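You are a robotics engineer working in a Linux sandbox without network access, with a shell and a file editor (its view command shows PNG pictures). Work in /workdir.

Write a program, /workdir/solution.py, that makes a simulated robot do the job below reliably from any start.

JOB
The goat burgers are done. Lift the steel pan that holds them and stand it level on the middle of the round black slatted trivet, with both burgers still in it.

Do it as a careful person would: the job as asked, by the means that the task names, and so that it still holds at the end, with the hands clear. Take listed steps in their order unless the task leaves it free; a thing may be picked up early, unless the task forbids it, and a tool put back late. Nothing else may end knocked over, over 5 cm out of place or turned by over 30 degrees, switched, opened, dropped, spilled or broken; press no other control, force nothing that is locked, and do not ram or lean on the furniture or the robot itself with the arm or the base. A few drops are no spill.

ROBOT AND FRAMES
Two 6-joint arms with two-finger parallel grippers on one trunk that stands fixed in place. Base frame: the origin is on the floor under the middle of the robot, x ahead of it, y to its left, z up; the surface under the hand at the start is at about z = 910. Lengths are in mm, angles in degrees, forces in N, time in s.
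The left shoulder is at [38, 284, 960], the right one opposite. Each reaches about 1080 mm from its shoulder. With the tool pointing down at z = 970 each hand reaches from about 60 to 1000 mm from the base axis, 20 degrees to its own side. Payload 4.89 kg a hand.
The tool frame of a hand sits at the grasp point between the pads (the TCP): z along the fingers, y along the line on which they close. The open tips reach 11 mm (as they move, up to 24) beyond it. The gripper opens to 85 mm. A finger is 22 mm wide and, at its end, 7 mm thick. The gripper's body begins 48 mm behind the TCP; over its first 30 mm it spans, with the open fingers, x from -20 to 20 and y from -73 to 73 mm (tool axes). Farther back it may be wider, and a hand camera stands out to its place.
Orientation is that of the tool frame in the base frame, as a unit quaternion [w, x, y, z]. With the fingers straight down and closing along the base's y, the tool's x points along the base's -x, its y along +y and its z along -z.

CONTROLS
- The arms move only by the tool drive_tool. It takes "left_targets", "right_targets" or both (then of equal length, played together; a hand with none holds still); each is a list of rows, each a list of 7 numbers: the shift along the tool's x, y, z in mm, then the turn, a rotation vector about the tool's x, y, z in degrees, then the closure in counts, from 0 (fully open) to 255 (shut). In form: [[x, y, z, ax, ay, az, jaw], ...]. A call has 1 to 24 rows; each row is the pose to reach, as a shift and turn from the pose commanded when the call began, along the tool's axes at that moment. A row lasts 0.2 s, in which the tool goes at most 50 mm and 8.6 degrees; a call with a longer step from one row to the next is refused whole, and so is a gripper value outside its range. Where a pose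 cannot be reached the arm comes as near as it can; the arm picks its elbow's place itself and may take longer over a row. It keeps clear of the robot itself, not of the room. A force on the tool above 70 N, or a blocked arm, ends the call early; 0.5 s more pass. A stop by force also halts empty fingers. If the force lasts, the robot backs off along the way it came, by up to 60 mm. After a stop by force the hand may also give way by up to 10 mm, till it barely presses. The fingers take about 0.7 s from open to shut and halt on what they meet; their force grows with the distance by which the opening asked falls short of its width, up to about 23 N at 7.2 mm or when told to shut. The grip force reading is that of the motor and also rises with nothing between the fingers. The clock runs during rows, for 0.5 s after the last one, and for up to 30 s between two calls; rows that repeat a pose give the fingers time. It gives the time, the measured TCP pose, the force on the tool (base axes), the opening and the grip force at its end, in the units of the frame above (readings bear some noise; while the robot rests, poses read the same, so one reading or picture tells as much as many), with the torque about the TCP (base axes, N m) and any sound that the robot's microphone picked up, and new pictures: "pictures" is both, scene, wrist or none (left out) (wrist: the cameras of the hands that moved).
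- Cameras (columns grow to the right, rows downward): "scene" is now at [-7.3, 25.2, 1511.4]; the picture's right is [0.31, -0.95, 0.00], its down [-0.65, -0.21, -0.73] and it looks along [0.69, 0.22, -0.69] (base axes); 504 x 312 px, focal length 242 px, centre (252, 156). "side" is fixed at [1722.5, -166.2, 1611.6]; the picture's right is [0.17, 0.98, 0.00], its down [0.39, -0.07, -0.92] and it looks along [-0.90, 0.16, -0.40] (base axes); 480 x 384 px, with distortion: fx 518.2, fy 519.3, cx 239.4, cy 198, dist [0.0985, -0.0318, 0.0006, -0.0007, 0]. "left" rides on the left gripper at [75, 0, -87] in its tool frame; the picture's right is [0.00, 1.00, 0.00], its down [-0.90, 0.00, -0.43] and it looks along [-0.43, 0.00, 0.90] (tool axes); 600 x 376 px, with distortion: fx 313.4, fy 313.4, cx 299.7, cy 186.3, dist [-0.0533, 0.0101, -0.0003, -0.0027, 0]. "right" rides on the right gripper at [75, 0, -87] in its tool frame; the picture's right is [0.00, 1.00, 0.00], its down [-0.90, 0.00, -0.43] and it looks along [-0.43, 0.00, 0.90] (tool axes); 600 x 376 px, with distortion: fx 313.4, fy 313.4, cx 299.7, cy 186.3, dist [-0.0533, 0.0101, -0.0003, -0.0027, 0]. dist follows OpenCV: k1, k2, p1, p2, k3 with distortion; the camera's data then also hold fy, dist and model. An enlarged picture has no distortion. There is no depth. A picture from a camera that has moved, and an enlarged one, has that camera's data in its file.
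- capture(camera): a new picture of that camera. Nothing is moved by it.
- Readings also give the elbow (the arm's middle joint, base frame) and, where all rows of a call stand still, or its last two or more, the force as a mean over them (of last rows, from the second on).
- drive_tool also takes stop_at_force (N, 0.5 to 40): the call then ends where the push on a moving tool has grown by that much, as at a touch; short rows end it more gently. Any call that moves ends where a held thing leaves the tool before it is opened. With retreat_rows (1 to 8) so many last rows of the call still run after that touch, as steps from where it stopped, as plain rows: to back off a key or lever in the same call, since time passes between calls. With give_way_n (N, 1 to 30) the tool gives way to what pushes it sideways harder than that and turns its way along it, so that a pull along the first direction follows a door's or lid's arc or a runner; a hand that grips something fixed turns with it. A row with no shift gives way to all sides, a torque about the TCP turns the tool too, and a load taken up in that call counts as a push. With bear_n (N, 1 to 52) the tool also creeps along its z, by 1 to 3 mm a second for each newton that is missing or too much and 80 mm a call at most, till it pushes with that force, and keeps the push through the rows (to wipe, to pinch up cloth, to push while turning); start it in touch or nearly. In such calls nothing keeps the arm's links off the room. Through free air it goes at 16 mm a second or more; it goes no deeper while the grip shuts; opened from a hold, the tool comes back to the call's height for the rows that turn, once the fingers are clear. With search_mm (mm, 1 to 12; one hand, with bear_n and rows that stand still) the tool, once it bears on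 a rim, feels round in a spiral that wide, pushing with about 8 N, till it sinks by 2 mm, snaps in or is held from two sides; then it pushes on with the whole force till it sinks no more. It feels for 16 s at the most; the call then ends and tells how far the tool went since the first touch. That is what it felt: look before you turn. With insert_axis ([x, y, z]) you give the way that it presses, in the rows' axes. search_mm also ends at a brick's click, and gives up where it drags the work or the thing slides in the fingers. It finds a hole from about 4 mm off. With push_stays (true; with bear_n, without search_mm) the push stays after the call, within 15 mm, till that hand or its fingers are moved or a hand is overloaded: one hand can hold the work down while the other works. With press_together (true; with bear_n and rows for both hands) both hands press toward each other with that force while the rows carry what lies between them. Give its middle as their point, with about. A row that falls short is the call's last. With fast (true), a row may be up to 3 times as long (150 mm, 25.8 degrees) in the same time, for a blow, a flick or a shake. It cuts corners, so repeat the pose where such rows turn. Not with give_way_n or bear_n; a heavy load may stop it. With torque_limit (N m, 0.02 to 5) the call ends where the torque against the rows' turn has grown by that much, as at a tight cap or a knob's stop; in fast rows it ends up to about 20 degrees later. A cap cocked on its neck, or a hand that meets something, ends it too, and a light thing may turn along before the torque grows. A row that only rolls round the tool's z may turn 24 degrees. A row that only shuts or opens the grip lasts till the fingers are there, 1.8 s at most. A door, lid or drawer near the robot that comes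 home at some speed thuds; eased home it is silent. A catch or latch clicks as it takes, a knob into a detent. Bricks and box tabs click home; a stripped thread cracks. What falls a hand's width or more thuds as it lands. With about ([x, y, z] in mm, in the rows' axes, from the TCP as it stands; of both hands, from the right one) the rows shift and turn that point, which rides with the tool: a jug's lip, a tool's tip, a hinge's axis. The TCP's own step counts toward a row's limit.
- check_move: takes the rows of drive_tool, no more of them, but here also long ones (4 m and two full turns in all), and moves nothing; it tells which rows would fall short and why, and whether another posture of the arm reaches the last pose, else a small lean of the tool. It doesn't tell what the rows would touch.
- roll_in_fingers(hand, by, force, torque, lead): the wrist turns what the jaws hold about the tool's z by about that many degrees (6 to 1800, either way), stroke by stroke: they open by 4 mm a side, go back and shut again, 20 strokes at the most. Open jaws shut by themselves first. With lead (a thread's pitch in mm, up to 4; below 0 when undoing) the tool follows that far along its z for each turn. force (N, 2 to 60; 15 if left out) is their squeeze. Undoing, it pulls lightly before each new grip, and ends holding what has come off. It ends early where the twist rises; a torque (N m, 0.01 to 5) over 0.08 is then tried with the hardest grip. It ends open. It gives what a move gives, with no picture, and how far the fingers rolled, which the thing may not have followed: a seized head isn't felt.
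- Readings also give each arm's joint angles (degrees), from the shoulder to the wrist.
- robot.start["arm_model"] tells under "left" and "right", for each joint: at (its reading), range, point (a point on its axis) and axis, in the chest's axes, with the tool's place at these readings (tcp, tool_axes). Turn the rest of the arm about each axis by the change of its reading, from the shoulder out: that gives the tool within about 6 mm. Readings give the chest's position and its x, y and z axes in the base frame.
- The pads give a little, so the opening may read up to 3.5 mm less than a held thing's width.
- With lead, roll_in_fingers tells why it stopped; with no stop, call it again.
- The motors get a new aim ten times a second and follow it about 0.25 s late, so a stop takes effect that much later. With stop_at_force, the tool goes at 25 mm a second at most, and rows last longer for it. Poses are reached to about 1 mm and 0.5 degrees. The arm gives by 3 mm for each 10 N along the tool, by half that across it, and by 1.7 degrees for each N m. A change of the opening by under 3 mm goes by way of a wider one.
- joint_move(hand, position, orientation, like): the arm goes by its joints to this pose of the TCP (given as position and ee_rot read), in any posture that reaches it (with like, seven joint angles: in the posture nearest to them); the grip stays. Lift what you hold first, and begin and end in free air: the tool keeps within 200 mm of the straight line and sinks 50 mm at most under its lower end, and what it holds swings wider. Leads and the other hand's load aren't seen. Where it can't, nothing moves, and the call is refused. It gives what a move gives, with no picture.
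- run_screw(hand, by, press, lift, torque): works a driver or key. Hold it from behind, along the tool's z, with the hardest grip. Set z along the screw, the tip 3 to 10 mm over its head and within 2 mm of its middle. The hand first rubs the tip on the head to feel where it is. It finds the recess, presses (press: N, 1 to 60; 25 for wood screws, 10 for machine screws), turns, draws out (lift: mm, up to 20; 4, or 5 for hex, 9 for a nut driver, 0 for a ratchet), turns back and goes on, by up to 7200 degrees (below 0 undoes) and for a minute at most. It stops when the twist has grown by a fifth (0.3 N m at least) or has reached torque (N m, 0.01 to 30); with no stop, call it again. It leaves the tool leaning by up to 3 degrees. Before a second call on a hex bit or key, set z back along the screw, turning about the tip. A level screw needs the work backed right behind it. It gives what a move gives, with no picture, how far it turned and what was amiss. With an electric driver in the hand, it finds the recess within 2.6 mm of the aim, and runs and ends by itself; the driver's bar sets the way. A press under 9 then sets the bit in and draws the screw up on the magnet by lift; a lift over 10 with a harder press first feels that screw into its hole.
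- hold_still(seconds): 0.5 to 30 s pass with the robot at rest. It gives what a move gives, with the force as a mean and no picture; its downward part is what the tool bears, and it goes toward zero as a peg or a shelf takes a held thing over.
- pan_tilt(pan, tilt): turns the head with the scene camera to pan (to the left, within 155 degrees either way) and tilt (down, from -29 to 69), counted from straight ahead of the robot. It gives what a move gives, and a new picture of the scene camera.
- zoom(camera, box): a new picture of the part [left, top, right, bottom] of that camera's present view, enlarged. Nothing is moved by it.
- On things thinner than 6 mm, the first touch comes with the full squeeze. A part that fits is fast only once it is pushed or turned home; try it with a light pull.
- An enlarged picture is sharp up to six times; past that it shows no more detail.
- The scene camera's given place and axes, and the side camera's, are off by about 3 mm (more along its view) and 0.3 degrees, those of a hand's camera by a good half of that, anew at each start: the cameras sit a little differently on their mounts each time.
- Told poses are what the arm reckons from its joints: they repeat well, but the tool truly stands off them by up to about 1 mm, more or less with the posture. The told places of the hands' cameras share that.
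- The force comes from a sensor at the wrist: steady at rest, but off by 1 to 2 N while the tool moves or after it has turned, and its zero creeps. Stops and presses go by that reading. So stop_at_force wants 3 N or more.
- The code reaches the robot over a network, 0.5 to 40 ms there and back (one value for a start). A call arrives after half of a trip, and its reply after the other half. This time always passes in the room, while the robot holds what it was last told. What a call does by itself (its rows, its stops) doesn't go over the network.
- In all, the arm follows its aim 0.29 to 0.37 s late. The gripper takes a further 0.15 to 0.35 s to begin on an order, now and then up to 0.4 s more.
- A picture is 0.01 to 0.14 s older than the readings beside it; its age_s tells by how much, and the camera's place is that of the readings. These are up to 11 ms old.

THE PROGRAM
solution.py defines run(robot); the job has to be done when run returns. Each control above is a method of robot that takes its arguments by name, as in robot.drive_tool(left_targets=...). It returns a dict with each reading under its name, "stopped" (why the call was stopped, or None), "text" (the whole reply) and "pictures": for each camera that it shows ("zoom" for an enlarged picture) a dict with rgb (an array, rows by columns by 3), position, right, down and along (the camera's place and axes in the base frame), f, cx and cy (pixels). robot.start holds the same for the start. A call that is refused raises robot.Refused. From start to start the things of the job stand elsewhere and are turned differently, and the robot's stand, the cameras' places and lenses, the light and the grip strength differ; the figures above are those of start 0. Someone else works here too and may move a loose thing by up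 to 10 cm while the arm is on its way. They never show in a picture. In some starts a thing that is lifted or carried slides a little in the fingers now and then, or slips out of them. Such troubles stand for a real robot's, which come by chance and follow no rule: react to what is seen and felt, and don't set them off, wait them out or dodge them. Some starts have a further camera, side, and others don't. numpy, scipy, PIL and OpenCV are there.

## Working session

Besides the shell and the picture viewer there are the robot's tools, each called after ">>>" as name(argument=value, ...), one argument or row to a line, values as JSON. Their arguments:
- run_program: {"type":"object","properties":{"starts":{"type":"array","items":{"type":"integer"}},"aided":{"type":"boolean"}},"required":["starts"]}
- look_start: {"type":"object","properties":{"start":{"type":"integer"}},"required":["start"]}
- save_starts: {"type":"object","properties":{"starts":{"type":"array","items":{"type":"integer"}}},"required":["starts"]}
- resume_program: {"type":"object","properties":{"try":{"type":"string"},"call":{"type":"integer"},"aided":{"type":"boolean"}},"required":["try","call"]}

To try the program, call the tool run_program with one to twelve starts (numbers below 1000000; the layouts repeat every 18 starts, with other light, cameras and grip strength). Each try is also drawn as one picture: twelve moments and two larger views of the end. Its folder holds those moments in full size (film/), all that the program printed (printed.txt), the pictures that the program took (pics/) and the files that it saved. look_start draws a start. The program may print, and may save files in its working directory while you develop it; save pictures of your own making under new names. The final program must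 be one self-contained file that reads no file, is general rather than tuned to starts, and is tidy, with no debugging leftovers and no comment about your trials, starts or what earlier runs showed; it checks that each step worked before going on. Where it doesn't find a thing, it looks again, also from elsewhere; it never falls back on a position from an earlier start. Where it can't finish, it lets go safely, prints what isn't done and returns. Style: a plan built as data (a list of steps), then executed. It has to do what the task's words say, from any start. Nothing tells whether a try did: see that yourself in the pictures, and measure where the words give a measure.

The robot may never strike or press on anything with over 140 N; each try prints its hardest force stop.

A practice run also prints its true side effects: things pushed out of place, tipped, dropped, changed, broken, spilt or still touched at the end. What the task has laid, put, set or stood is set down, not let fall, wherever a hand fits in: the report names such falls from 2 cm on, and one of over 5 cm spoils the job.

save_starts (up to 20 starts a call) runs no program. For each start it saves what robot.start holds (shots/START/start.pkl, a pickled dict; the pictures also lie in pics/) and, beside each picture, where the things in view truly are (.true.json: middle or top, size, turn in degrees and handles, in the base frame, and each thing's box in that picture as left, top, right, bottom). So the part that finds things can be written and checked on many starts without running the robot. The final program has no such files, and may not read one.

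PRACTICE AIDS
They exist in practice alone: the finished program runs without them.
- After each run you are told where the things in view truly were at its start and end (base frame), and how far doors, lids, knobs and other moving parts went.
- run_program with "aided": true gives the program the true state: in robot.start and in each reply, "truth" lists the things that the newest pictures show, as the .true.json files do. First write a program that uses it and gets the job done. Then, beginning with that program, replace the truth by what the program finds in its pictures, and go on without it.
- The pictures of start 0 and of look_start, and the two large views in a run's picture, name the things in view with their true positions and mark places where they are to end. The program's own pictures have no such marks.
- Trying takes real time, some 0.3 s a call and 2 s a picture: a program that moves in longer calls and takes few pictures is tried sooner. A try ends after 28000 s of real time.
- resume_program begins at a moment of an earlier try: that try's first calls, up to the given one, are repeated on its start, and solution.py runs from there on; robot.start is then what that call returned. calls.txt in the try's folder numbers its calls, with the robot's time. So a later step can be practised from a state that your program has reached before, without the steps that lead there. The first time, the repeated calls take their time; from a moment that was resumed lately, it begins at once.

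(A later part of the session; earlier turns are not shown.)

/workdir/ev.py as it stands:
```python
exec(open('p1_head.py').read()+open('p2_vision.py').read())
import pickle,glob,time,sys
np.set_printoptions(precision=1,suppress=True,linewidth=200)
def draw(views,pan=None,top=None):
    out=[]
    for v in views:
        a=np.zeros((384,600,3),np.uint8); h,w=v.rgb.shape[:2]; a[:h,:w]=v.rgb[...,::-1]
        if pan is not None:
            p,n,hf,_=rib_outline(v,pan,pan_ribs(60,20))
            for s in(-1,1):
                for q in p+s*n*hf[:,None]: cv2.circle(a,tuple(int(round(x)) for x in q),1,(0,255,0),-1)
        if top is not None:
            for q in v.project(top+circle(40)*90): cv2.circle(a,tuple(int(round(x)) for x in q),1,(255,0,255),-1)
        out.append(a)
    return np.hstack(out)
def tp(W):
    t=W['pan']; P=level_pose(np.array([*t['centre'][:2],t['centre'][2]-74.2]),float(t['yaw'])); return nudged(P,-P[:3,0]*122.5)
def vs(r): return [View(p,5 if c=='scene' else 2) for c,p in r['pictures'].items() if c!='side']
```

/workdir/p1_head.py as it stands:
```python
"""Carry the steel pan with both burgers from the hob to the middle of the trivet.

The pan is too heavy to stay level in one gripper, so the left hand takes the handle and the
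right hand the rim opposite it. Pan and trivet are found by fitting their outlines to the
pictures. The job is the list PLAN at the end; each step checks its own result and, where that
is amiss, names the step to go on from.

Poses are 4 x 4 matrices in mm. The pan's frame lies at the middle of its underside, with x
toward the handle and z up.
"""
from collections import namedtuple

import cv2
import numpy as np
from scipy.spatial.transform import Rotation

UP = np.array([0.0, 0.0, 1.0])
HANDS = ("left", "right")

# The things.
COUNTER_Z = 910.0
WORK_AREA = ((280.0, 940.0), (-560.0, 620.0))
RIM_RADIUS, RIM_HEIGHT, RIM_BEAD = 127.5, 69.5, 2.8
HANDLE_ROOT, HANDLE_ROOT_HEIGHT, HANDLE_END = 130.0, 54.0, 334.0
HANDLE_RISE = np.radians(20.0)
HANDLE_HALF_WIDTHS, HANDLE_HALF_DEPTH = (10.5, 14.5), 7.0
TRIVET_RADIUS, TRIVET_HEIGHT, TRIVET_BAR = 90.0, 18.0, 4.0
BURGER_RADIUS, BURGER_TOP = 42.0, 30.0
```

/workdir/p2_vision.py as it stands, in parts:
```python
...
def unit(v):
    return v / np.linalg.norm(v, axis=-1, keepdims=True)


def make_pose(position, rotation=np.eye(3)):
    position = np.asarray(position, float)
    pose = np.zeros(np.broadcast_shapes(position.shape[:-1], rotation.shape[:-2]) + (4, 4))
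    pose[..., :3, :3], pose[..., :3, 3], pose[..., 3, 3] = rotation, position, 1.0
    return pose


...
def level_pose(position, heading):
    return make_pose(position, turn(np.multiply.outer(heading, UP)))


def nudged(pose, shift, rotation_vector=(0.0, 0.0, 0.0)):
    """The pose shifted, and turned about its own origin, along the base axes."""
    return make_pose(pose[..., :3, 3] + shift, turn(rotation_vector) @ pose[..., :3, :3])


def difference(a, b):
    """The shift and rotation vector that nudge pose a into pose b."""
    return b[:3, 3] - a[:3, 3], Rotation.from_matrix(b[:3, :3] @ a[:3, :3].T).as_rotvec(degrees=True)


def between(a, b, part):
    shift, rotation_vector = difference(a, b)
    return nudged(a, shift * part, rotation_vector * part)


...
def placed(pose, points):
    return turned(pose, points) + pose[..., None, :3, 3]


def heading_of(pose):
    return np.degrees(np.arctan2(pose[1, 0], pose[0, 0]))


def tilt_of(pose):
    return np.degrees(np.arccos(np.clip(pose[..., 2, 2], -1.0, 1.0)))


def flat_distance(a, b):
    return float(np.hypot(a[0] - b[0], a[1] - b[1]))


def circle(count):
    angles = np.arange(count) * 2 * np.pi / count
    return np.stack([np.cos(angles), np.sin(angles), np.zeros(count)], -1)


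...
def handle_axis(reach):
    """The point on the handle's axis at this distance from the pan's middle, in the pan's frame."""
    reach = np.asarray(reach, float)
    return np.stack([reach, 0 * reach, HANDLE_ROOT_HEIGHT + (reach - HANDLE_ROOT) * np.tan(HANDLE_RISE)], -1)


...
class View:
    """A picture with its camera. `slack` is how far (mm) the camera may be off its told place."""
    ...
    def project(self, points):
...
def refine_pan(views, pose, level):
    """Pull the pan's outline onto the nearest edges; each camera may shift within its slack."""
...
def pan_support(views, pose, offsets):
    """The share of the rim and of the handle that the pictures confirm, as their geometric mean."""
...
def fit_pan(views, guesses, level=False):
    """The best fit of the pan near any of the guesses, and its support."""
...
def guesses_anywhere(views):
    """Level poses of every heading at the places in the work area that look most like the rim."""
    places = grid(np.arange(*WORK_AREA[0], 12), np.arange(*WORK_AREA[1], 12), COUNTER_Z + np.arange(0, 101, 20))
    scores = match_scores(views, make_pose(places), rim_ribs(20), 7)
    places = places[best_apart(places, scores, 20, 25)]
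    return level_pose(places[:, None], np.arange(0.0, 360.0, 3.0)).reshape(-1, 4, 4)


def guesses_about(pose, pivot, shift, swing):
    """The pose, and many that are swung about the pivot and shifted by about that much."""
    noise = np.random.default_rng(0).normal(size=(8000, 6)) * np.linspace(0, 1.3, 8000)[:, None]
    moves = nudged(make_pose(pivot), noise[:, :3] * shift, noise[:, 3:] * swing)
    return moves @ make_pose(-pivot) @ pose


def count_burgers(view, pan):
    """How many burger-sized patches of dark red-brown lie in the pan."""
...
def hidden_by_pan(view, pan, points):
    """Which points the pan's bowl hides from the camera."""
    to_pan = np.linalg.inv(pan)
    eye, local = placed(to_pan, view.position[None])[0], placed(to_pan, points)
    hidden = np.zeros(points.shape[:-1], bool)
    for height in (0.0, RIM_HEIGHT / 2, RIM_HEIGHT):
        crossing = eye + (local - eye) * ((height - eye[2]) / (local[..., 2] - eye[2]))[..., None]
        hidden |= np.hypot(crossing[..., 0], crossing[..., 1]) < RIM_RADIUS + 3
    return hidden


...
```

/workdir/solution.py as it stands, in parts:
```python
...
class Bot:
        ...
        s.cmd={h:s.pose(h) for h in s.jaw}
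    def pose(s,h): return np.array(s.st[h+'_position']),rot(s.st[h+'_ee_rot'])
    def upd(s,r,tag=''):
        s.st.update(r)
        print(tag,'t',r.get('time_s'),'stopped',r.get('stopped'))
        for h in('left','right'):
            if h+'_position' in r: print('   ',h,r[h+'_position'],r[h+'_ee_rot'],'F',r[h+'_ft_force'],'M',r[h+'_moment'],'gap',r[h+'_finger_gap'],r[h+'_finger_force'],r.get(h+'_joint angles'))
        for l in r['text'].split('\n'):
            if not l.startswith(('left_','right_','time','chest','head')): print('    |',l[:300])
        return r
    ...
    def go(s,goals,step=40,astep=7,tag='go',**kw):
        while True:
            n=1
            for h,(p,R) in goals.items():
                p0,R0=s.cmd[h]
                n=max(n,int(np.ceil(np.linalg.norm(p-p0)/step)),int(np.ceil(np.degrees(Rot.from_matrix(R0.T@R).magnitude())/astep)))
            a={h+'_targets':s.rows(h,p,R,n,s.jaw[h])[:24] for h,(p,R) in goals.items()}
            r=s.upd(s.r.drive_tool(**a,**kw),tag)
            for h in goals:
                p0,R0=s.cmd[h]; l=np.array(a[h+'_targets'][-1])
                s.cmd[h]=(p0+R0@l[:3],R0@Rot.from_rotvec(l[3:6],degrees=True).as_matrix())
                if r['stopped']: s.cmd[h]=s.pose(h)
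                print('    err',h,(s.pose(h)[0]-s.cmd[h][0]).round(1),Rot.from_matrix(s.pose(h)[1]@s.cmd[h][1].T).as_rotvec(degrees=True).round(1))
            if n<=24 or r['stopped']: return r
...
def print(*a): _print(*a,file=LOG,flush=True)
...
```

```bash
cd /workdir; python - <<'E'
s=open('p1_head.py').read()
s=s.replace("RIM_RADIUS, RIM_HEIGHT, RIM_BEAD = 127.5, 69.5, 2.8","RIM_RADIUS, RIM_HEIGHT, RIM_BEAD = 132.4, 69.5, 2.3\nWALL_RADIUS, BASE_RADIUS = 127.0, 120.0")
s=s.replace("130.0, 54.0, 334.0","130.0, 56.0, 334.0").replace("radians(20.0)","radians(20.2)")
s+='''# The grips.
HANDLE_REACHES = (205.0, 235.0, 265.0, 295.0)   # from the pan's middle, in order of preference
RIM_LEANS = (22.0, 29.0, 36.0, 43.0)            # of the tool toward its shoulder, for reach
GRIP_DEPTH = 5.0                                # of the TCP under the handle's axis or the rim
FINGERTIP = 24.0
OPENING = {"handle": 66.0, "rim": 38.0}
HELD_GAP = {"handle": (12.0, 34.0), "rim": (1.2, 14.0)}
FIRM_SLIDE, LOST_SLIDE = 13.0, 36.0             # how far the pan has sunk in the fingers

# The moves: heights, then the most mm and degrees in a row.
HOVER, CARRY_CLEARANCE, CARRY_LEG = 100.0, 30.0, 95.0
FREE_PACE, CARRY_PACE, FEEL_PACE = (44.0, 7.5), (22.0, 3.0), (4.0, 1.0)

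# What counts as seen, and as done.
PAN_SUPPORT, TRIVET_SUPPORT = 0.6, 0.8
CENTRED, LEVEL = 12.0, 3.0

'''
open('p1_head.py','w').write(s)
s=open('p2_vision.py').read()
s=s.replace("for height in (0.0, RIM_HEIGHT / 2, RIM_HEIGHT):","for height, radius in ((0.0, BASE_RADIUS), (RIM_HEIGHT / 3, WALL_RADIUS), (RIM_HEIGHT, RIM_RADIUS)):").replace("< RIM_RADIUS + 3\n","< radius + 7\n")
s=s.replace("(0, 1))\n","(0, 1))\n")
open('p2_vision.py','w').write(s)
E
cat > p3_robot.py <<'E'

# ---------------------------------------------------------------- the robot

class Setback(Exception):
    """A step did not work; `resume` names the step to go on from, if not the plan's own choice."""

    def __init__(self, reason, resume=None):
        super().__init__(reason)
        self.resume = resume


def row_parts(moves, pace, eased=True):
    """Fractions of the way, one a row, that keep every (from, to) move within the pace."""
    rows = max(np.linalg.norm(amount) / most for a, b in moves for amount, most in zip(difference(a, b), pace))
    count = max(2, int(np.ceil(rows * (1.5 if eased else 1.0))))
    parts = np.arange(1, count + 1) / count
    return parts * parts * (3 - 2 * parts) if eased else parts


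class Rig:
    """The robot's controls in terms of base-frame poses, with its latest readings."""

    def __init__(self, robot):
        self.robot = robot
        self.readings = dict(robot.start)
        self.scene = View(robot.start["pictures"]["scene"], 5.0)
        self.aim = {hand: self.pose(hand) for hand in HANDS}
        self.opening = {hand: 85.0 for hand in HANDS}

    def pose(self, hand):
        w, x, y, z = self.readings[hand + "_ee_rot"]
        return make_pose(self.readings[hand + "_position"], Rotation.from_quat([x, y, z, w]).as_matrix())

    def gap(self, hand):
        return self.readings[hand + "_finger_gap"]

    def load(self, hand):
        return -self.readings[hand + "_ft_force"][2]

    def rows(self, hand, poses):
        axes, jaw = self.aim[hand][:3, :3], round(255 * (1 - self.opening[hand] / 85.0))
        return [(np.array(difference(self.aim[hand], pose)) @ axes).ravel().tolist() + [jaw] for pose in poses]

    def reaches(self, hand, poses):
        return "fall short" not in self.robot.check_move(**{hand + "_targets": self.rows(hand, poses)})["text"]

    def follow(self, paths, **options):
        """Drive each hand along its poses, one a row. Returns why the move was stopped, or None."""
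        for first in range(0, max(map(len, paths.values())), 24):
            pieces = {hand: path[first:first + 24] for hand, path in paths.items()}
            targets = {hand + "_targets": self.rows(hand, piece) for hand, piece in pieces.items()}
            self.readings.update(self.robot.drive_tool(**targets, **options))
            stopped = self.readings["stopped"]
            for hand, piece in pieces.items():
                self.aim[hand] = self.stopping_point(hand, piece) if stopped else piece[-1]
            if stopped:
                return stopped
        return None

    def stopping_point(self, hand, path):
        """The pose on the path that the hand got to."""
        passed = [between(a, b, part) for a, b in zip([self.aim[hand]] + path, path) for part in np.linspace(0, 1, 21)]
        reached = self.pose(hand)[:3, 3]
        return min(passed, key=lambda pose: np.linalg.norm(pose[:3, 3] - reached))

    def move(self, goals, pace=FREE_PACE, **options):
        """Move empty hands straight to their goals."""
        if not goals:
            return None
        for hand in goals:
            shift, rotation_vector = difference(self.aim[hand], self.pose(hand))
            self.aim[hand] = nudged(self.aim[hand], shift) if np.linalg.norm(rotation_vector) < 1.2 else self.pose(hand)
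        parts = row_parts([(self.aim[hand], goal) for hand, goal in goals.items()], pace, eased=not options)
        return self.follow({hand: [between(self.aim[hand], goal, part) for part in parts]
                            for hand, goal in goals.items()}, **options)

    def set_fingers(self, openings):
        if openings:
            self.opening.update(openings)
            self.follow({hand: [self.aim[hand]] * 2 for hand in openings})

    def turn_head(self, pan, tilt):
        self.scene = View(self.robot.pan_tilt(pan=pan, tilt=tilt)["pictures"]["scene"], 5.0)
        return self.scene

    def hand_view(self, hand):
        return View(self.robot.capture(camera=hand)["pictures"][hand], 2.0)

    def close_up(self, middle, radius):
        """An enlarged scene picture of what lies within the radius of a point."""
        size = np.array(self.scene.rgb.shape[1::-1])
        pixels = self.scene.project(middle + circle(16) * radius)
        low = np.clip(pixels.min(0), 0, size - 60)
        high = np.clip(pixels.max(0), low + 60, size)
        return View(self.robot.zoom(camera="scene", box=[int(v) for v in (*low, *high)])["pictures"]["zoom"], 5.0)


# ---------------------------------------------------------------- the job

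def tool_pose(position, fingers, camera_side):
    z = unit(fingers)
    x = unit(camera_side - z * (camera_side @ z))
    return make_pose(position, np.column_stack([x, np.cross(z, x), z]))


def pan_shift(a, b):
    """How far the handle's middle or the far rim lie apart in two poses of the pan."""
    points = np.array([handle_axis(HANDLE_REACHES[0]), [-WALL_RADIUS, 0.0, RIM_HEIGHT]])
    return float(np.linalg.norm(placed(a, points) - placed(b, points), axis=-1).max())


def area_about(point, reach):
    return [(point[axis] - reach, point[axis] + reach + 1) for axis in (0, 1)]


class Job:
    """What is known of the pan and the trivet, and the moves that the steps are made of."""

    def __init__(self, robot):
        self.rig = Rig(robot)
        self.pan = None                 # its pose as last seen
        self.home = None                # its pose on the hob
        self.trivet = None              # the middle of its top as last seen
        self.scene_error = np.zeros(3)  # of the scene camera, at the trivet
        self.part = {}                  # hand -> "handle" or "rim"
        self.holding = set()

    def free_hands(self):
        return [hand for hand in HANDS if hand not in self.holding]

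    # Looking.

    def lookouts(self):
        """Sets of views of the counter: first from where the hands are, then from elsewhere."""
        for head, x, y in ((0, None, None), (0, 380, 260), (15, 560, 380), (-10, 480, 160)):
            if x is not None:
                self.raise_hands(COUNTER_Z + 300)
                self.rig.move({hand: tool_pose([x, y if hand == "left" else -y, COUNTER_Z + 400], -UP, -np.eye(3)[0])
                               for hand in self.free_hands()})
            yield [self.rig.turn_head(head, 45)] + [self.rig.hand_view(hand) for hand in HANDS]

    def pan_views(self):
        middle = placed(self.pan, np.array([[70.0, 0.0, RIM_HEIGHT]]))[0]
        return [self.rig.close_up(middle, 290)] + [self.rig.hand_view(hand) for hand in HANDS]

    def see_pan(self, views=None):
        """Fit the pan afresh: where it is expected, else shifted or tipped. Tells whether it was seen."""
        views = views or self.pan_views()
        pose, offsets = refine_pan(views, self.pan, level=False)
        support = pan_support(views, pose, offsets)
        if support < PAN_SUPPORT + 0.15 or pan_shift(pose, self.pan) > 4 or len(self.holding) < 2:
            searches = [(self.rig.pose(hand)[:3, 3], 6.0, 8.0) for hand in self.holding]
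            if not self.holding:
                searches = [(self.pan[:3, 3], np.array([55.0, 55.0, 2.0]), np.array([0.5, 0.5, 10.0])),
                            (self.pan[:3, 3], 35.0, 9.0)]
            for pivot, shift, swing in searches:
                other, other_support = fit_pan(views, guesses_about(self.pan, pivot, shift, swing))
                if other_support > support + 0.02:
                    pose, support = other, other_support
        if support >= PAN_SUPPORT:
            self.pan = pose
        return support >= PAN_SUPPORT

    def see_trivet(self, reach=130):
        """Fit the trivet afresh round its last place. Tells whether it was seen."""
        view = self.rig.close_up(self.trivet, reach + TRIVET_RADIUS)
        top, support = fit_trivet(view, area_about(self.trivet, reach), nudged(self.pan, self.scene_error))
        if support >= TRIVET_SUPPORT:
            self.trivet = top - self.scene_error
        return support >= TRIVET_SUPPORT

    # Gripping.

    def grasp_choices(self, hand):
        """Tool poses, best first, in which this hand takes its part of the pan."""
        if self.part[hand] == "handle":
            poses = [self.pan @ tool_pose(handle_axis(reach) - UP * GRIP_DEPTH, -UP, np.eye(3)[0])
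                     for reach in HANDLE_REACHES]
            return [pose for pose in poses if pose[2, 3] - FINGERTIP > self.home[2, 3] + 4] or poses[-1:]
        shoulder = np.array([38.0, 284.0 if hand == "left" else -284.0, 960.0])
        inward = np.eye(3)[1] * np.copysign(1.0, (shoulder - self.pan[:3, 3]) @ self.pan[:3, 1])
        return [self.pan @ tool_pose([-WALL_RADIUS, 0.0, RIM_HEIGHT - GRIP_DEPTH],
                                     -UP - inward * np.tan(np.radians(lean)), inward) for lean in RIM_LEANS]

    def above(self, pose, height=HOVER):
        return nudged(pose, self.pan[:3, 2] * height)

    def grasps(self):
        """For each free hand, the best grasp that it reaches with room to spare."""
        chosen = {}
        for hand in self.free_hands():
            chosen[hand] = next((pose for pose in self.grasp_choices(hand) if self.rig.reaches(
                hand, [nudged(self.above(pose), 30 * unit(pose[:3, 3] * (1, 1, 0))), self.above(pose), pose])), None)
            if chosen[hand] is None:
                raise Setback(f"the {hand} hand cannot reach the pan's {self.part[hand]}")
        return chosen

    def slide(self, hand):
        """How far the pan hangs lower in this hand's fingers than it should."""
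        tcp = (np.linalg.inv(self.pan) @ self.rig.pose(hand))[:3, 3]
        return tcp[2] + GRIP_DEPTH - (handle_axis(tcp[0])[2] if self.part[hand] == "handle" else RIM_HEIGHT)

    def pinches(self, hand):
        least, most = HELD_GAP[self.part[hand]]
        return least < self.rig.gap(hand) < most

    def raise_hands(self, height):
        self.rig.move({hand: nudged(self.rig.aim[hand], UP * (height - self.rig.aim[hand][2, 3]))
                       for hand in self.free_hands() if self.rig.aim[hand][2, 3] < height - 5})

    def release(self, hands):
        """Open these hands and draw them up off the pan."""
        hands = sorted(hands)
        self.rig.set_fingers({hand: OPENING[self.part[hand]] for hand in hands})
        self.holding -= set(hands)
        self.rig.move({hand: self.above(self.rig.aim[hand]) for hand in hands}, CARRY_PACE)

    def check_hold(self):
        """See how the pan hangs, and withdraw any hand that has lost it."""
        lost = [hand for hand in self.holding if not self.pinches(hand)]
        if not lost:
            self.see_pan()
            lost = [hand for hand in self.holding if self.slide(hand) > LOST_SLIDE]
        if lost:
            self.release(lost)
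            raise Setback(f"the pan is out of the {' and the '.join(sorted(lost))} hand", "find pan")

    # Carrying.

    def move_pan(self, goal, pace=CARRY_PACE, **options):
        """Move the hands that hold the pan as one body, so that the pan goes straight to the goal."""
        start, before = self.pan, dict(self.rig.aim)
        grips = {hand: np.linalg.inv(start) @ before[hand] for hand in sorted(self.holding)}
        parts = row_parts([(start @ grip, goal @ grip) for grip in grips.values()], pace, eased=not options)
        stopped = self.rig.follow({hand: [between(start, goal, part) @ grip for part in parts]
                                   for hand, grip in grips.items()}, **options)
        hand = min(grips)
        self.pan = self.rig.aim[hand] @ np.linalg.inv(grips[hand])
        return stopped

    def carried(self, place, heading):
        return level_pose([place[0], place[1], self.home[2, 3] + CARRY_CLEARANCE], heading)

    def over_home(self):
        return self.carried(self.home[:3, 3], heading_of(self.home))

    def over_trivet(self):
        """Over the trivet, with the handle along the counter on the side of the hand that holds it."""
        return self.carried(self.trivet, 105.0 if self.part["left"] == "handle" else -105.0)

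    def hold_level(self):
        """Bring the pan level to the carrying height, where it is."""
        for _ in range(4):
            goal = self.carried(self.pan[:3, 3], heading_of(self.pan))
            if self.pan[2, 3] > goal[2, 3] - 7 and tilt_of(self.pan) < LEVEL:
                return
            self.move_pan(goal, (9.0, 2.0))
            self.check_hold()
        raise Setback("the pan does not come up level", "put down")

    def carry_leg(self, goal):
        """Carry the pan one leg toward the goal. Tells whether that was the last."""
        self.hold_level()
        legs = max(1, int(np.ceil(flat_distance(self.pan[:3, 3], goal[:3, 3]) / CARRY_LEG)))
        stopped = self.move_pan(between(self.pan, goal, 1 / legs))
        self.check_hold()
        if stopped:
            raise Setback(f"the carry was stopped ({stopped})", "lift")
        return legs == 1

    def carry_to(self, goal):
        if not any(self.carry_leg(goal) for _ in range(12)):
            raise Setback("the pan does not follow the hands", "put down")

    def lower(self, surface):
        """Lower the pan by feel until what is under it, at about this height, bears it."""
        if self.pan[2, 3] > surface + 30:
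            self.move_pan(nudged(self.pan, UP * (surface + 18 - self.pan[2, 3])), (14.0, 2.0))
            self.check_hold()
        borne = {hand: self.rig.load(hand) for hand in self.holding}
        self.move_pan(level_pose([*self.pan[:2, 3], surface - 12], heading_of(self.pan)), (2.5, 1.0), stop_at_force=5)
        for _ in range(10):
            relief = {hand: borne[hand] - self.rig.load(hand) for hand in self.holding if self.pinches(hand)}
            bearing = [hand for hand in sorted(relief) if relief[hand] < 5.0]
            if not bearing or sum(relief.values()) > 25.0:
                return True
            self.rig.follow({hand: [nudged(self.rig.aim[hand], -1.2 * UP)] * 2 for hand in bearing})
        return False


# ---------------------------------------------------------------- the steps

def find_pan(job):
    """Find the pan, near where it last was or anywhere, and share it out between the hands."""
    if job.pan is None or not job.see_pan():
        for views in job.lookouts():
            pose, support = fit_pan(views, guesses_anywhere(views))
            if support >= PAN_SUPPORT:
                job.pan = pose
            if job.pan is not None and job.see_pan():
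                break
        else:
            raise Setback("the pan is not to be seen")
    if job.home is None:
        job.home = job.pan
    if not job.holding:
        job.part = dict(zip(HANDS, ("handle", "rim") if job.pan[1, 0] >= 0 else ("rim", "handle")))


def find_trivet(job):
    """Find the trivet, then look at it from a hand as well, which tells the scene camera's error."""
    if job.trivet is not None:
        return
    for views in job.lookouts():
        top, support = max((fit_trivet(view, WORK_AREA, job.pan) for view in views), key=lambda fit: fit[1])
        if support < TRIVET_SUPPORT:
            continue
        hand = "right" if top[1] < job.pan[1, 3] else "left"
        job.rig.move({hand: tool_pose(top + (-40.0, 0.0, 270.0), -UP, -np.eye(3)[0])})
        close, close_support = fit_trivet(job.rig.hand_view(hand), area_about(top, 130), job.pan)
        far, far_support = fit_trivet(job.rig.close_up(top, 220), area_about(top, 130), job.pan)
        if min(close_support, far_support) >= TRIVET_SUPPORT and flat_distance(close, far) < 25:
            job.trivet = 0.6 * close + 0.4 * far
            job.scene_error = far - job.trivet
            return
    raise Setback("the trivet is not to be seen")


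def hover(job):
    """Bring the free hands over their grasps, and follow the pan if it has been moved meanwhile."""
    for _ in range(4):
        expected = job.pan
        goals = {hand: job.above(pose) for hand, pose in job.grasps().items()}
        job.raise_hands(min(goal[2, 3] for goal in goals.values()))
        job.rig.opening.update({hand: OPENING[job.part[hand]] for hand in goals})
        job.rig.move(goals)
        if not job.see_pan():
            raise Setback("the pan is no longer where it was")
        if pan_shift(expected, job.pan) < 10:
            return
    raise Setback("the pan does not keep still")


def grip(job):
    """Lower the open fingers round the handle and the rim by feel, look once more, and shut them."""
    expected, grasps = job.pan, job.grasps()
    stopped = job.rig.move(grasps, FEEL_PACE, stop_at_force=8)
    short = max(np.linalg.norm(difference(job.rig.pose(hand), pose)[0]) for hand, pose in grasps.items())
    if (stopped and short > 5) or not job.see_pan() or pan_shift(expected, job.pan) > 12:
        job.release(grasps)
        raise Setback("the fingers did not come round the pan")
    if not job.holding and tilt_of(expected) < LEVEL and abs(expected[2, 3] - job.home[2, 3]) < 12:
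        job.home = expected
    job.rig.set_fingers({hand: 0.0 for hand in grasps})
    if not all(job.pinches(hand) for hand in grasps):
        job.release(grasps)
        raise Setback("the fingers did not shut on the pan")
    job.holding |= set(grasps)


def lift(job):
    job.hold_level()


def carry(job):
    """Carry the pan in legs until it hangs over the trivet, watching the grips and the trivet."""
    for _ in range(24):
        place = job.pan[:3, 3]
        if (max(map(job.slide, HANDS)) > FIRM_SLIDE
                and flat_distance(place, job.home[:3, 3]) < flat_distance(place, job.trivet)):
            job.carry_to(job.over_home())
            raise Setback("the pan has slid in the fingers", "put down")
        arrived = job.carry_leg(job.over_trivet())
        seen = job.see_trivet()
        if arrived and seen and flat_distance(job.pan[:3, 3], job.trivet) < 4:
            return
        while arrived and not seen:
            at_home = job.carry_leg(job.over_home())
            seen = job.see_trivet(220)
            if at_home and not seen:
                job.trivet = None
                raise Setback("the trivet is no longer where it was", "put down")
    raise Setback("the pan does not come to hang over the trivet")


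def set_down(job):
    if not job.lower(job.trivet[2]):
        raise Setback("the trivet does not take the pan's weight")
    job.see_pan()
    if abs(job.pan[2, 3] - job.trivet[2]) > 9 or flat_distance(job.pan[:3, 3], job.trivet) > CENTRED:
        job.check_hold()
        raise Setback("the pan did not come to rest on the trivet's middle")


def let_go(job):
    job.release(job.holding)
    job.raise_hands(job.pan[2, 3] + 260)


def check(job):
    """With the hands clear, see that the pan stands level on the trivet's middle with both burgers."""
    views = job.pan_views()
    if not job.see_pan(views):
        raise Setback("the pan is not to be seen on the trivet")
    off, tilt = flat_distance(job.pan[:3, 3], job.trivet), tilt_of(job.pan)
    if off > CENTRED or tilt > LEVEL or abs(job.pan[2, 3] - job.trivet[2]) > 10:
        raise Setback(f"the pan stands {off:.0f} mm off the trivet's middle, tilted by {tilt:.0f} degrees")
    if max(count_burgers(view, job.pan) for view in views) < 2:
        raise Setback("two burgers are not to be seen in the pan", "check")
    print(f"Done: the pan stands level on the trivet, {off:.0f} mm from its middle, with both burgers in it.")


def put_down(job):
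    """Stand the pan, if held, back on the hob or else on what is under it, and take the hands clear."""
    if len(job.holding) == 2:
        try:
            job.carry_to(job.over_home())
            if job.lower(job.home[2, 3]):
                job.release(job.holding)
        except Setback as setback:
            print(f"While putting the pan back, {setback}.")
    for _ in range(2):
        for hand in sorted(job.holding):
            drop = job.rig.aim[hand][2, 3] - COUNTER_Z - RIM_HEIGHT + GRIP_DEPTH
            job.rig.move({hand: nudged(job.rig.aim[hand], -UP * drop)}, FEEL_PACE, stop_at_force=4)
    job.release(job.holding)


# ---------------------------------------------------------------- the plan

Step = namedtuple("Step", "name action else_from setbacks")

PLAN = [
    Step("put down", put_down, "put down", 1),
    Step("find pan", find_pan, "put down", 2),
    Step("find trivet", find_trivet, "put down", 2),
    Step("hover", hover, "find pan", 3),
    Step("grip", grip, "find pan", 5),
    Step("lift", lift, "put down", 5),
    Step("carry", carry, "put down", 7),
    Step("set down", set_down, "lift", 4),
    Step("let go", let_go, "let go", 1),
    Step("check", check, "find pan", 2),
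]


def execute(plan, job):
    """Run the steps in order, going back after a setback. Returns what could not be done, or None."""
    names = [step.name for step in plan]
    allowed = {step.name: step.setbacks for step in plan}
    index = 0
    while index < len(plan):
        step = plan[index]
        try:
            step.action(job)
            index += 1
        except (Setback, job.rig.robot.Refused) as setback:
            allowed[step.name] -= 1
            if allowed[step.name] < 0:
                return f"at the step '{step.name}', {setback}"
            index = names.index(getattr(setback, "resume", None) or step.else_from)
            print(f"At the step '{step.name}', {setback}; going on from '{names[index]}'.")
    return None


def run(robot):
    job = Job(robot)
    failure = execute(PLAN, job)
    if failure:
        put_down(job)
        job.raise_hands(COUNTER_Z + 280)
        print(f"Not done: the pan is not known to stand level on the trivet with both burgers; {failure}.")
E
cat > p4_dev.py <<'E'

# ======== development wrapper
import pickle as _pk, time as _tm
np.set_printoptions(precision=1,suppress=True,linewidth=200)
_L=open('log.txt','w')
def _log(*a): print(*a,file=_L,flush=True)
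_W={'n':0}
def _pp(P): return f"{P[:3,3]} h{heading_of(P):.1f} t{tilt_of(P):.1f}"
class _Spy:
    def __init__(s,r): s._r=r; s.start=r.start; s.Refused=r.Refused
    def __getattr__(s,n):
        def f(**k):
            r=getattr(s._r,n)(**k)
            for t in (r.get('truth') or []):
                if t['name']=='saute pan': _W['pan']=t
                if t['name']=='trivet': _W['T']=np.array([*(t.get('top') or t['centre'])[:2],928.])
            if n=='drive_tool':
                _log('   t',r['time_s'],' | '.join(f"{h[0]} {r[h+'_position']} F{r[h+'_ft_force']} g{r[h+'_finger_gap']}/{r[h+'_finger_force']:.0f}" for h in HANDS))
                for l in r['text'].split('\n'):
                    if not l.startswith(('left_','right_','time','chest','head')) and 'allow' not in l: _log('    !',l[:200])
            return r
        return f
_vi=View.__init__
def _vinit(s,p,k): _vi(s,p,k); s.pic=p
View.__init__=_vinit
_sp=Job.see_pan
def _see(s,views=None):
    views=views or s.pan_views(); a=s.pan; t=_tm.process_time(); ok=_sp(s,views); t=_tm.process_time()-t; _W['n']+=1
    _pk.dump(dict(pics=[(v.pic,v.slack) for v in views],prior=a,pan=s.pan,holding=set(s.holding),tcp={h:s.rig.pose(h) for h in HANDS},truth=_W.get('pan')),open(f"s{_W['n']:02d}_pan.pkl",'wb'))
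    T=_W.get('pan')
    _log(f"  pan#{_W['n']}",ok,_pp(s.pan),'moved %.1f'%pan_shift(a,s.pan),'sup %.2f'%pan_support(views,*refine_pan(views,s.pan,False)),'slide',[round(float(s.slide(h)),1) for h in sorted(s.holding)],'%.1fs'%t,
       *(['ERR',placed(s.pan,np.array([[122.5,0,74.3]]))[0]-T['centre'],T['yaw'],T['tilt']] if T else []))
    return ok
Job.see_pan=_see
_ft=fit_trivet
def fit_trivet(view,area,pan=None):
    r=_ft(view,area,pan); _W['n']+=1
    _pk.dump(dict(pic=view.pic,area=area,pan=pan,res=r,truth=_W.get('T')),open(f"s{_W['n']:02d}_trivet.pkl",'wb'))
    _log(f"  trivet#{_W['n']}",r[0],'%.2f'%r[1]); return r
def _wrap(st):
    def f(job):
        _log('STEP',st.name)
        try: st.action(job)
        except Exception as e: _log('SETBACK',repr(e)); raise
    return st._replace(action=f)
PLAN=[_wrap(s) for s in PLAN]
_run=run
def run(robot): _run(_Spy(robot))
E
cat > mk.sh <<'E'
#!/bin/bash
cd /workdir; cat p1_head.py p2_vision.py p3_robot.py "$@" > solution.py; python -m py_compile solution.py
E
chmod +x mk.sh; ./mk.sh p4_dev.py; df -h . | tail -1
```

```text
/dev/vda        252G  1.7G   80G   3% /
```

>>> run_program(
  starts=[13,8],
  aided=true,
)

```text
start 13: the program ran to its end; ended at 718 s after 981 calls; force stops 0; side effects: none; picture: runs/006_start13/film.png
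truly, at the start (base frame, mm): saute pan middle [493.0, 330.0, 1045.0], turned 137.0 degrees; trivet top [492.0, -54.0, 928.0], turned 70.0 degrees; induction hob minus key middle [388.0, 237.0, 971.0], slid to -0.0 (shut 0.0, open 2.0); induction hob plus key middle [388.0, 187.0, 971.0], slid to -0.0 (shut 0.0, open 2.0); induction hob power key middle [388.0, 137.0, 971.0], slid to -0.0 (shut 0.0, open 2.0); goat burger middle [579.0, 295.0, 991.0]; goat burger middle [601.0, 204.0, 991.0]; induction hob middle [546.0, 242.0, 940.0], turned 90.0 degrees; trivet middle [492.0, -54.0, 919.0], turned 70.0 degrees; lid middle [835.0, 162.0, 1157.0], turned 85.0 degrees
truly, at the end (base frame, mm): saute pan middle [463.0, 67.0, 1002.0], turned 105.0 degrees; trivet top [492.0, -54.0, 928.0], turned 70.0 degrees; induction hob power key middle [388.0, 137.0, 971.0], slid to -0.0 (shut 0.0, open 2.0); induction hob plus key middle [388.0, 187.0, 971.0], slid to -0.0 (shut 0.0, open 2.0); induction hob minus key middle [388.0, 237.0, 971.0], slid to -0.0 (shut 0.0, open 2.0); goat burger middle [508.0, -130.0, 948.0]; goat burger middle [522.0, -35.0, 948.0]; induction hob middle [546.0, 242.0, 940.0], turned 90.0 degrees; trivet middle [492.0, -54.0, 919.0], turned 70.0 degrees; induction hob plug middle [800.0, -263.0, 978.0], turned -180.0 degrees; induction hob cord middle [756.0, -68.0, 917.0]; lid middle [835.0, 162.0, 1157.0], turned 85.0 degrees; oil bottle middle [835.0, 162.0, 1036.0], turned 85.0 degrees; utensil drawer middle [534.0, -30.0, 779.0], slid to 0.0 (shut 0.0, open 420.0)
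truly, parts that move: induction hob minus key slides from 0 (shut) to 2 (open) mm: -0 at the start, -0 to -0 on the way, -0 at the end; induction hob plus key slides from 0 (shut) to 2 (open) mm: -0 at the start, -0 to -0 on the way, -0 at the end; induction hob power key slides from 0 (shut) to 2 (open) mm: -0 at the start, -0 to -0 on the way, -0 at the end; utensil drawer slides from 0 (shut) to 420 (open) mm: 0 at the start, 0 to 0 on the way, 0 at the end; cutlery drawer slides from 0 (shut) to 420 (open) mm: 0 at the start, 0 to 0 on the way, 0 at the end
At the step 'carry', the pan is out of the right hand; going on from 'find pan'.
At the step 'carry', the pan does not come to hang over the trivet; going on from 'put down'.
At the step 'carry', the pan has slid in the fingers; going on from 'put down'.
At the step 'lift', the pan is out of the left hand; going on from 'find pan'.
At the step 'carry', the pan is out of the right hand; going on from 'find pan'.
At the step 'carry', the pan is out of the left hand; going on from 'find pan'.
At the step 'carry', the pan is out of the right hand; going on from 'find pan'.
At the step 'carry', the pan is out of the right hand; going on from 'find pan'.
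At the step 'lift', the pan is out of the left and the right hand; going on from 'find pan'.
Not done: the pan is not known to stand level on the trivet with both burgers; at the step 'carry', the pan is out of the right hand.

start 8: the program ran to its end; ended at 1129 s after 2150 calls; force stops 0; side effects: none; picture: runs/006_start8/film.png
truly, at the start (base frame, mm): saute pan middle [593.0, 330.0, 1045.0], turned 137.0 degrees; trivet top [647.0, -80.0, 928.0], turned 70.0 degrees; induction hob minus key middle [488.0, 237.0, 971.0], slid to -0.0 (shut 0.0, open 2.0); induction hob power key middle [488.0, 137.0, 971.0], slid to -0.0 (shut 0.0, open 2.0); trivet middle [647.0, -80.0, 919.0], turned 70.0 degrees; induction hob plus key middle [488.0, 187.0, 971.0], slid to -0.0 (shut 0.0, open 2.0); goat burger middle [679.0, 295.0, 991.0]; induction hob middle [646.0, 242.0, 940.0], turned 90.0 degrees; goat burger middle [701.0, 204.0, 991.0]
truly, at the end (base frame, mm): saute pan middle [586.0, 331.0, 1045.0], turned 133.0 degrees; trivet top [647.0, -80.0, 928.0], turned 70.0 degrees; lid middle [935.0, 162.0, 1157.0], turned 85.0 degrees; goat burger middle [684.0, 197.0, 991.0]; oil bottle middle [935.0, 162.0, 1036.0], turned 85.0 degrees; goat burger middle [669.0, 290.0, 991.0]; induction hob minus key middle [488.0, 237.0, 971.0], slid to -0.0 (shut 0.0, open 2.0); induction hob middle [646.0, 242.0, 940.0], turned 90.0 degrees; induction hob plus key middle [488.0, 187.0, 971.0], slid to -0.0 (shut 0.0, open 2.0); induction hob power key middle [488.0, 137.0, 971.0], slid to -0.0 (shut 0.0, open 2.0); dip spoon middle [726.0, 526.0, 949.0], turned -138.0 degrees; induction hob cord middle [856.0, -68.0, 917.0]; trivet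 middle [647.0, -80.0, 919.0], turned 70.0 degrees; salt shaker middle [1025.0, 300.0, 954.0], turned 90.0 degrees; pepper mill middle [1040.0, -40.0, 1000.0], turned 90.0 degrees; dip bowl middle [785.0, 585.0, 935.0], turned 90.0 degrees
truly, parts that move: induction hob minus key slides from 0 (shut) to 2 (open) mm: -0 at the start, -0 to -0 on the way, -0 at the end; induction hob power key slides from 0 (shut) to 2 (open) mm: -0 at the start, -0 to -0 on the way, -0 at the end; induction hob plus key slides from 0 (shut) to 2 (open) mm: -0 at the start, -0 to -0 on the way, -0 at the end; utensil drawer slides from 0 (shut) to 420 (open) mm: 0 at the start, 0 to 0 on the way, 0 at the end; cutlery drawer slides from 0 (shut) to 420 (open) mm: 0 at the start, 0 to 0 on the way, 0 at the end
At the step 'carry', the pan does not come to hang over the trivet; going on from 'put down'.
At the step 'carry', the pan does not come to hang over the trivet; going on from 'put down'.
At the step 'carry', the pan does not come to hang over the trivet; going on from 'put down'.
At the step 'carry', the pan does not come to hang over the trivet; going on from 'put down'.
At the step 'carry', the pan does not come to hang over the trivet; going on from 'put down'.
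At the step 'carry', the pan does not come to hang over the trivet; going on from 'put down'.
At the step 'carry', the pan does not come to hang over the trivet; going on from 'put down'.
Not done: the pan is not known to stand level on the trivet with both burgers; at the step 'carry', the pan does not come to hang over the trivet.
```

```bash
cd /workdir; grep -v '^   t' runs/006_start8/log.txt | head -32 | cut -c1-150; echo; sed -n '/STEP lift/,$p' runs/006_start13/log.txt | head -36 | cut -c1-150; cat > t.py <<'E'
from ev import *
ims=[]
for d in('runs/006_start8','runs/006_start13'):
    fs=sorted(glob.glob(d+'/s??_trivet.pkl')); D=[pickle.load(open(f,'rb')) for f in fs]
    for x in [x for x in D[5:] if x['res'][1]<.8][:2]:
        ims.append(draw([View(x['pic'],5)],None,x['res'][0])[:312,:504])
cv2.imwrite('m1.png',np.vstack([np.hstack(ims[:2]),np.hstack(ims[2:])]))
E
python t.py
```

```text
STEP put down
STEP find pan
  pan#1 True [685.  248.7 969. ] h137.5 t0.2 moved 1.2 sup 0.94 slide [] 1.1s ERR [ 1.5  1.7 -2.2] 137.0 0
STEP find trivet
  trivet#2 [647.6 -81.1 928. ] 1.00
  trivet#3 [645.3 -75.8 928. ] 0.79
  trivet#4 [647.3 -80.7 928. ] 1.00
  trivet#5 [647.3 -80.7 928. ] 1.00
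  trivet#6 [648.7 -80.7 928. ] 0.96
STEP hover
  pan#7 True [686.2 249.  969.8] h137.8 t0.1 moved 1.9 sup 0.89 slide [] 1.0s ERR [ 2.5  1.4 -1. ] 137.0 0
STEP grip
  pan#8 True [685.9 247.8 970.9] h137.8 t0.2 moved 1.5 sup 0.78 slide [] 1.1s ERR [2.4 0.4 0.1] 137.0 0
STEP lift
  pan#9 True [686.9 249.2 997.9] h137.4 t0.5 moved 3.1 sup 0.75 slide [-1.7, -0.7] 1.1s ERR [ 3.   0.5 -0.8] 137.0 1
STEP carry
  pan#10 True [678.9 166.4 998.4] h129.4 t0.7 moved 2.8 sup 0.80 slide [1.2, 0.2] 1.2s ERR [ 3.2  1.  -2.2] 129.0 1
  trivet#11 [648.6 -81.1 928. ] 0.94
  pan#12 True [667.2  83.6 999.9] h121.0 t0.7 moved 2.3 sup 0.77 slide [-0.2, -0.6] 0.0s ERR [ 2.4  0.3 -1. ] 121.0 1
  trivet#13 [648.4 -81.1 928. ] 0.95
  pan#14 True [656.4   1.4 999.9] h112.7 t0.3 moved 1.4 sup 0.81 slide [-0.6, -0.5] 0.0s ERR [ 1.8  0.1 -0.5] 113.0 1
  trivet#15 [649.1 -80.3 928. ] 0.86
  pan#16 True [648.9 -79.9 999.5] h105.2 t0.2 moved 1.0 sup 0.77 slide [-1.4, -0.1] 0.0s ERR [ 2.6 -0.8  0. ] 105.0 0
  trivet#17 [648.8 -80.4 928. ] 0.56
  pan#18 True [658.8   3.2 999.7] h113.4 t0.2 moved 1.4 sup 0.81 slide [-1.2, 0.0] 0.0s ERR [ 2.1 -0.7 -0.6] 113.0 0
  trivet#19 [648.5 -80.7 928. ] 0.89
  pan#20 True [646.5 -81.1 999.9] h104.8 t0.2 moved 1.8 sup 0.75 slide [-0.5, 0.1] 1.2s ERR [ 2.  -0.5 -1.2] 105.0 0
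  trivet#21 [649. -80. 928.] 0.65
  pan#22 True [656.9   0.7 999.9] h113.0 t0.2 moved 0.8 sup 0.80 slide [-0.6, -0.6] 0.0s ERR [ 1.7 -0.4 -1.2] 113.0 0
  trivet#23 [648.4 -80.3 928. ] 0.90
  pan#24 True [648.1 -79.3 999.8] h105.1 t0.2 moved 1.1 sup 0.77 slide [-1.4, -0.4] 0.0s ERR [ 2.1 -0.2 -0.7] 105.0 0
  trivet#25 [648.9 -80.4 928. ] 0.60

STEP lift
   t 23.8 l [434.6, 387.4, 1081.2] F[1.1, 1.4, -8.3] g24.5/38 | r [679.8, 163.5, 1066.2] F[-0.8, -2.8, -8.4] g5.5/36
  pan#9 True [ 587.7  252.  1001.5] h137.9 t0.2 moved 2.2 sup 0.75 slide [1.4, 0.2] 0.0s ERR [ 1.6  1.9 -1.2] 137.0 0
STEP carry
   t 26.1 l [432.0, 330.7, 1081.1] F[0.7, 2.3, -8.6] g24.5/38 | r [643.1, 74.6, 1066.3] F[-0.6, -2.5, -7.6] g5.5/37
  pan#10 True [ 561.9  173.8 1002.6] h129.0 t0.5 moved 5.1 sup 0.79 slide [0.9, -1.0] 1.2s ERR [ 0.1  1.7 -0.4] 129.0 0
  trivet#11 [495.1 -52.5 928. ] 0.92
   t 29.6 l [433.4, 271.4, 1080.4] F[1.9, 1.6, -8.4] g24.5/38 | r [606.3, -11.6, 1065.4] F[0.5, -2.9, -6.6] g5.5/37
  pan#12 True [ 539.    97.6 1002.2] h120.8 t0.4 moved 1.1 sup 0.79 slide [1.3, -1.8] 0.0s ERR [ 0.6  0.8 -0.1] 121.0 0
  trivet#13 [494.8 -52.9 928. ] 0.96
   t 32.0 l [436.1, 208.4, 1080.9] F[2.6, 0.5, -8.8] g24.5/38 | r [568.5, -95.7, 1064.9] F[0.0, -2.2, -5.9] g5.5/37
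  pan#14 True [ 516.5   21.8 1001.9] h112.9 t0.3 moved 0.4 sup 0.82 slide [1.5, -1.8] 0.0s ERR [0.4 1.6 0. ] 113.0 0
  trivet#15 [494.5 -53.  928. ] 0.96
   t 34.4 l [440.6, 141.9, 1080.6] F[2.2, 1.8, -9.0] g24.5/38 | r [528.9, -178.0, 1063.7] F[0.6, -3.8, -5.9] g5.5/37
  pan#16 True [ 493.8  -53.9 1000.9] h104.9 t0.5 moved 1.3 sup 0.79 slide [0.6, -1.0] 0.0s ERR [-0.1  1.   0.9] 105.0 0
  trivet#17 [478.4 -35.2 928. ] 0.49
   t 36.8 l [435.9, 208.3, 1080.0] F[1.6, 1.2, -8.6] g24.5/38 | r [569.6, -95.6, 1064.3] F[0.5, -3.1, -6.6] g5.5/37
  pan#18 True [ 517.7   22.  1001.2] h113.3 t0.2 moved 1.8 sup 0.82 slide [0.5, -1.2] 0.0s ERR [1.  1.3 0.6] 113.0 0
  trivet#19 [494.5 -52.7 928. ] 0.98
   t 39.2 l [440.4, 142.1, 1080.1] F[2.6, -0.8, -8.6] g24.5/38 | r [528.4, -177.7, 1064.7] F[-0.1, -1.9, -6.3] g5.5/37
  pan#20 True [ 493.5  -54.  1001. ] h104.7 t0.5 moved 1.8 sup 0.80 slide [1.4, -0.9] 0.0s ERR [0.8 1.4 0.1] 105.0 0
  trivet#21 [478.4 -68.5 928. ] 0.36
   t 41.7 l [435.2, 208.0, 1080.0] F[2.9, -0.8, -8.9] g24.5/38 | r [568.8, -95.4, 1064.5] F[-2.0, -2.6, -5.9] g5.5/37
  pan#22 True [ 516.9   22.  1000.4] h113.2 t0.3 moved 1.4 sup 0.81 slide [2.0, -0.7] 0.0s ERR [ 0.2  1.5 -0.5] 113.0 0
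  trivet#23 [494.5 -52.8 928. ] 0.98
   t 44.2 l [440.4, 142.2, 1081.5] F[3.1, -0.6, -9.0] g24.5/38 | r [529.1, -177.5, 1065.1] F[0.2, -1.9, -6.1] g5.5/37
  pan#24 True [ 493.3  -53.8 1002.4] h104.9 t0.3 moved 2.1 sup 0.80 slide [0.2, -1.2] 0.0s ERR [-0.1  1.2  1.2] 105.0 0
  trivet#25 [478.4 -33.  928. ] 0.46
   t 46.6 l [436.1, 208.2, 1080.5] F[2.4, 0.1, -9.1] g24.5/37 | r [569.1, -95.8, 1064.9] F[-0.2, -2.9, -6.3] g5.5/37
  pan#26 True [ 517.1   21.9 1001.7] h113.2 t0.1 moved 1.0 sup 0.82 slide [0.7, -1.2] 0.0s ERR [0.9 1.4 1.1] 113.0 0
  trivet#27 [494.2 -52.9 928. ] 0.98
   t 49.1 l [439.9, 142.1, 1080.0] F[3.3, -0.6, -9.5] g24.5/38 | r [528.2, -177.7, 1064.1] F[-0.8, -1.4, -5.5] g5.5/37
  pan#28 True [ 493.5  -53.9 1001.3] h104.9 t0.5 moved 1.0 sup 0.82 slide [-0.1, -1.2] 0.0s ERR [0.7 1.  1.1] 105.0 0
  trivet#29 [478.1 -68.  928. ] 0.35
   t 51.4 l [435.1, 207.8, 1079.5] F[3.5, -1.6, -7.9] g24.5/38 | r [568.6, -95.7, 1064.3] F[-1.6, -1.5, -7.0] g5.5/37
  pan#30 True [ 515.9   20.8 1000.7] h113.2 t0.5 moved 2.8 sup 0.83 slide [2.5, -1.9] 0.0s ERR [0.3 0.9 1.1] 113.0 0
```

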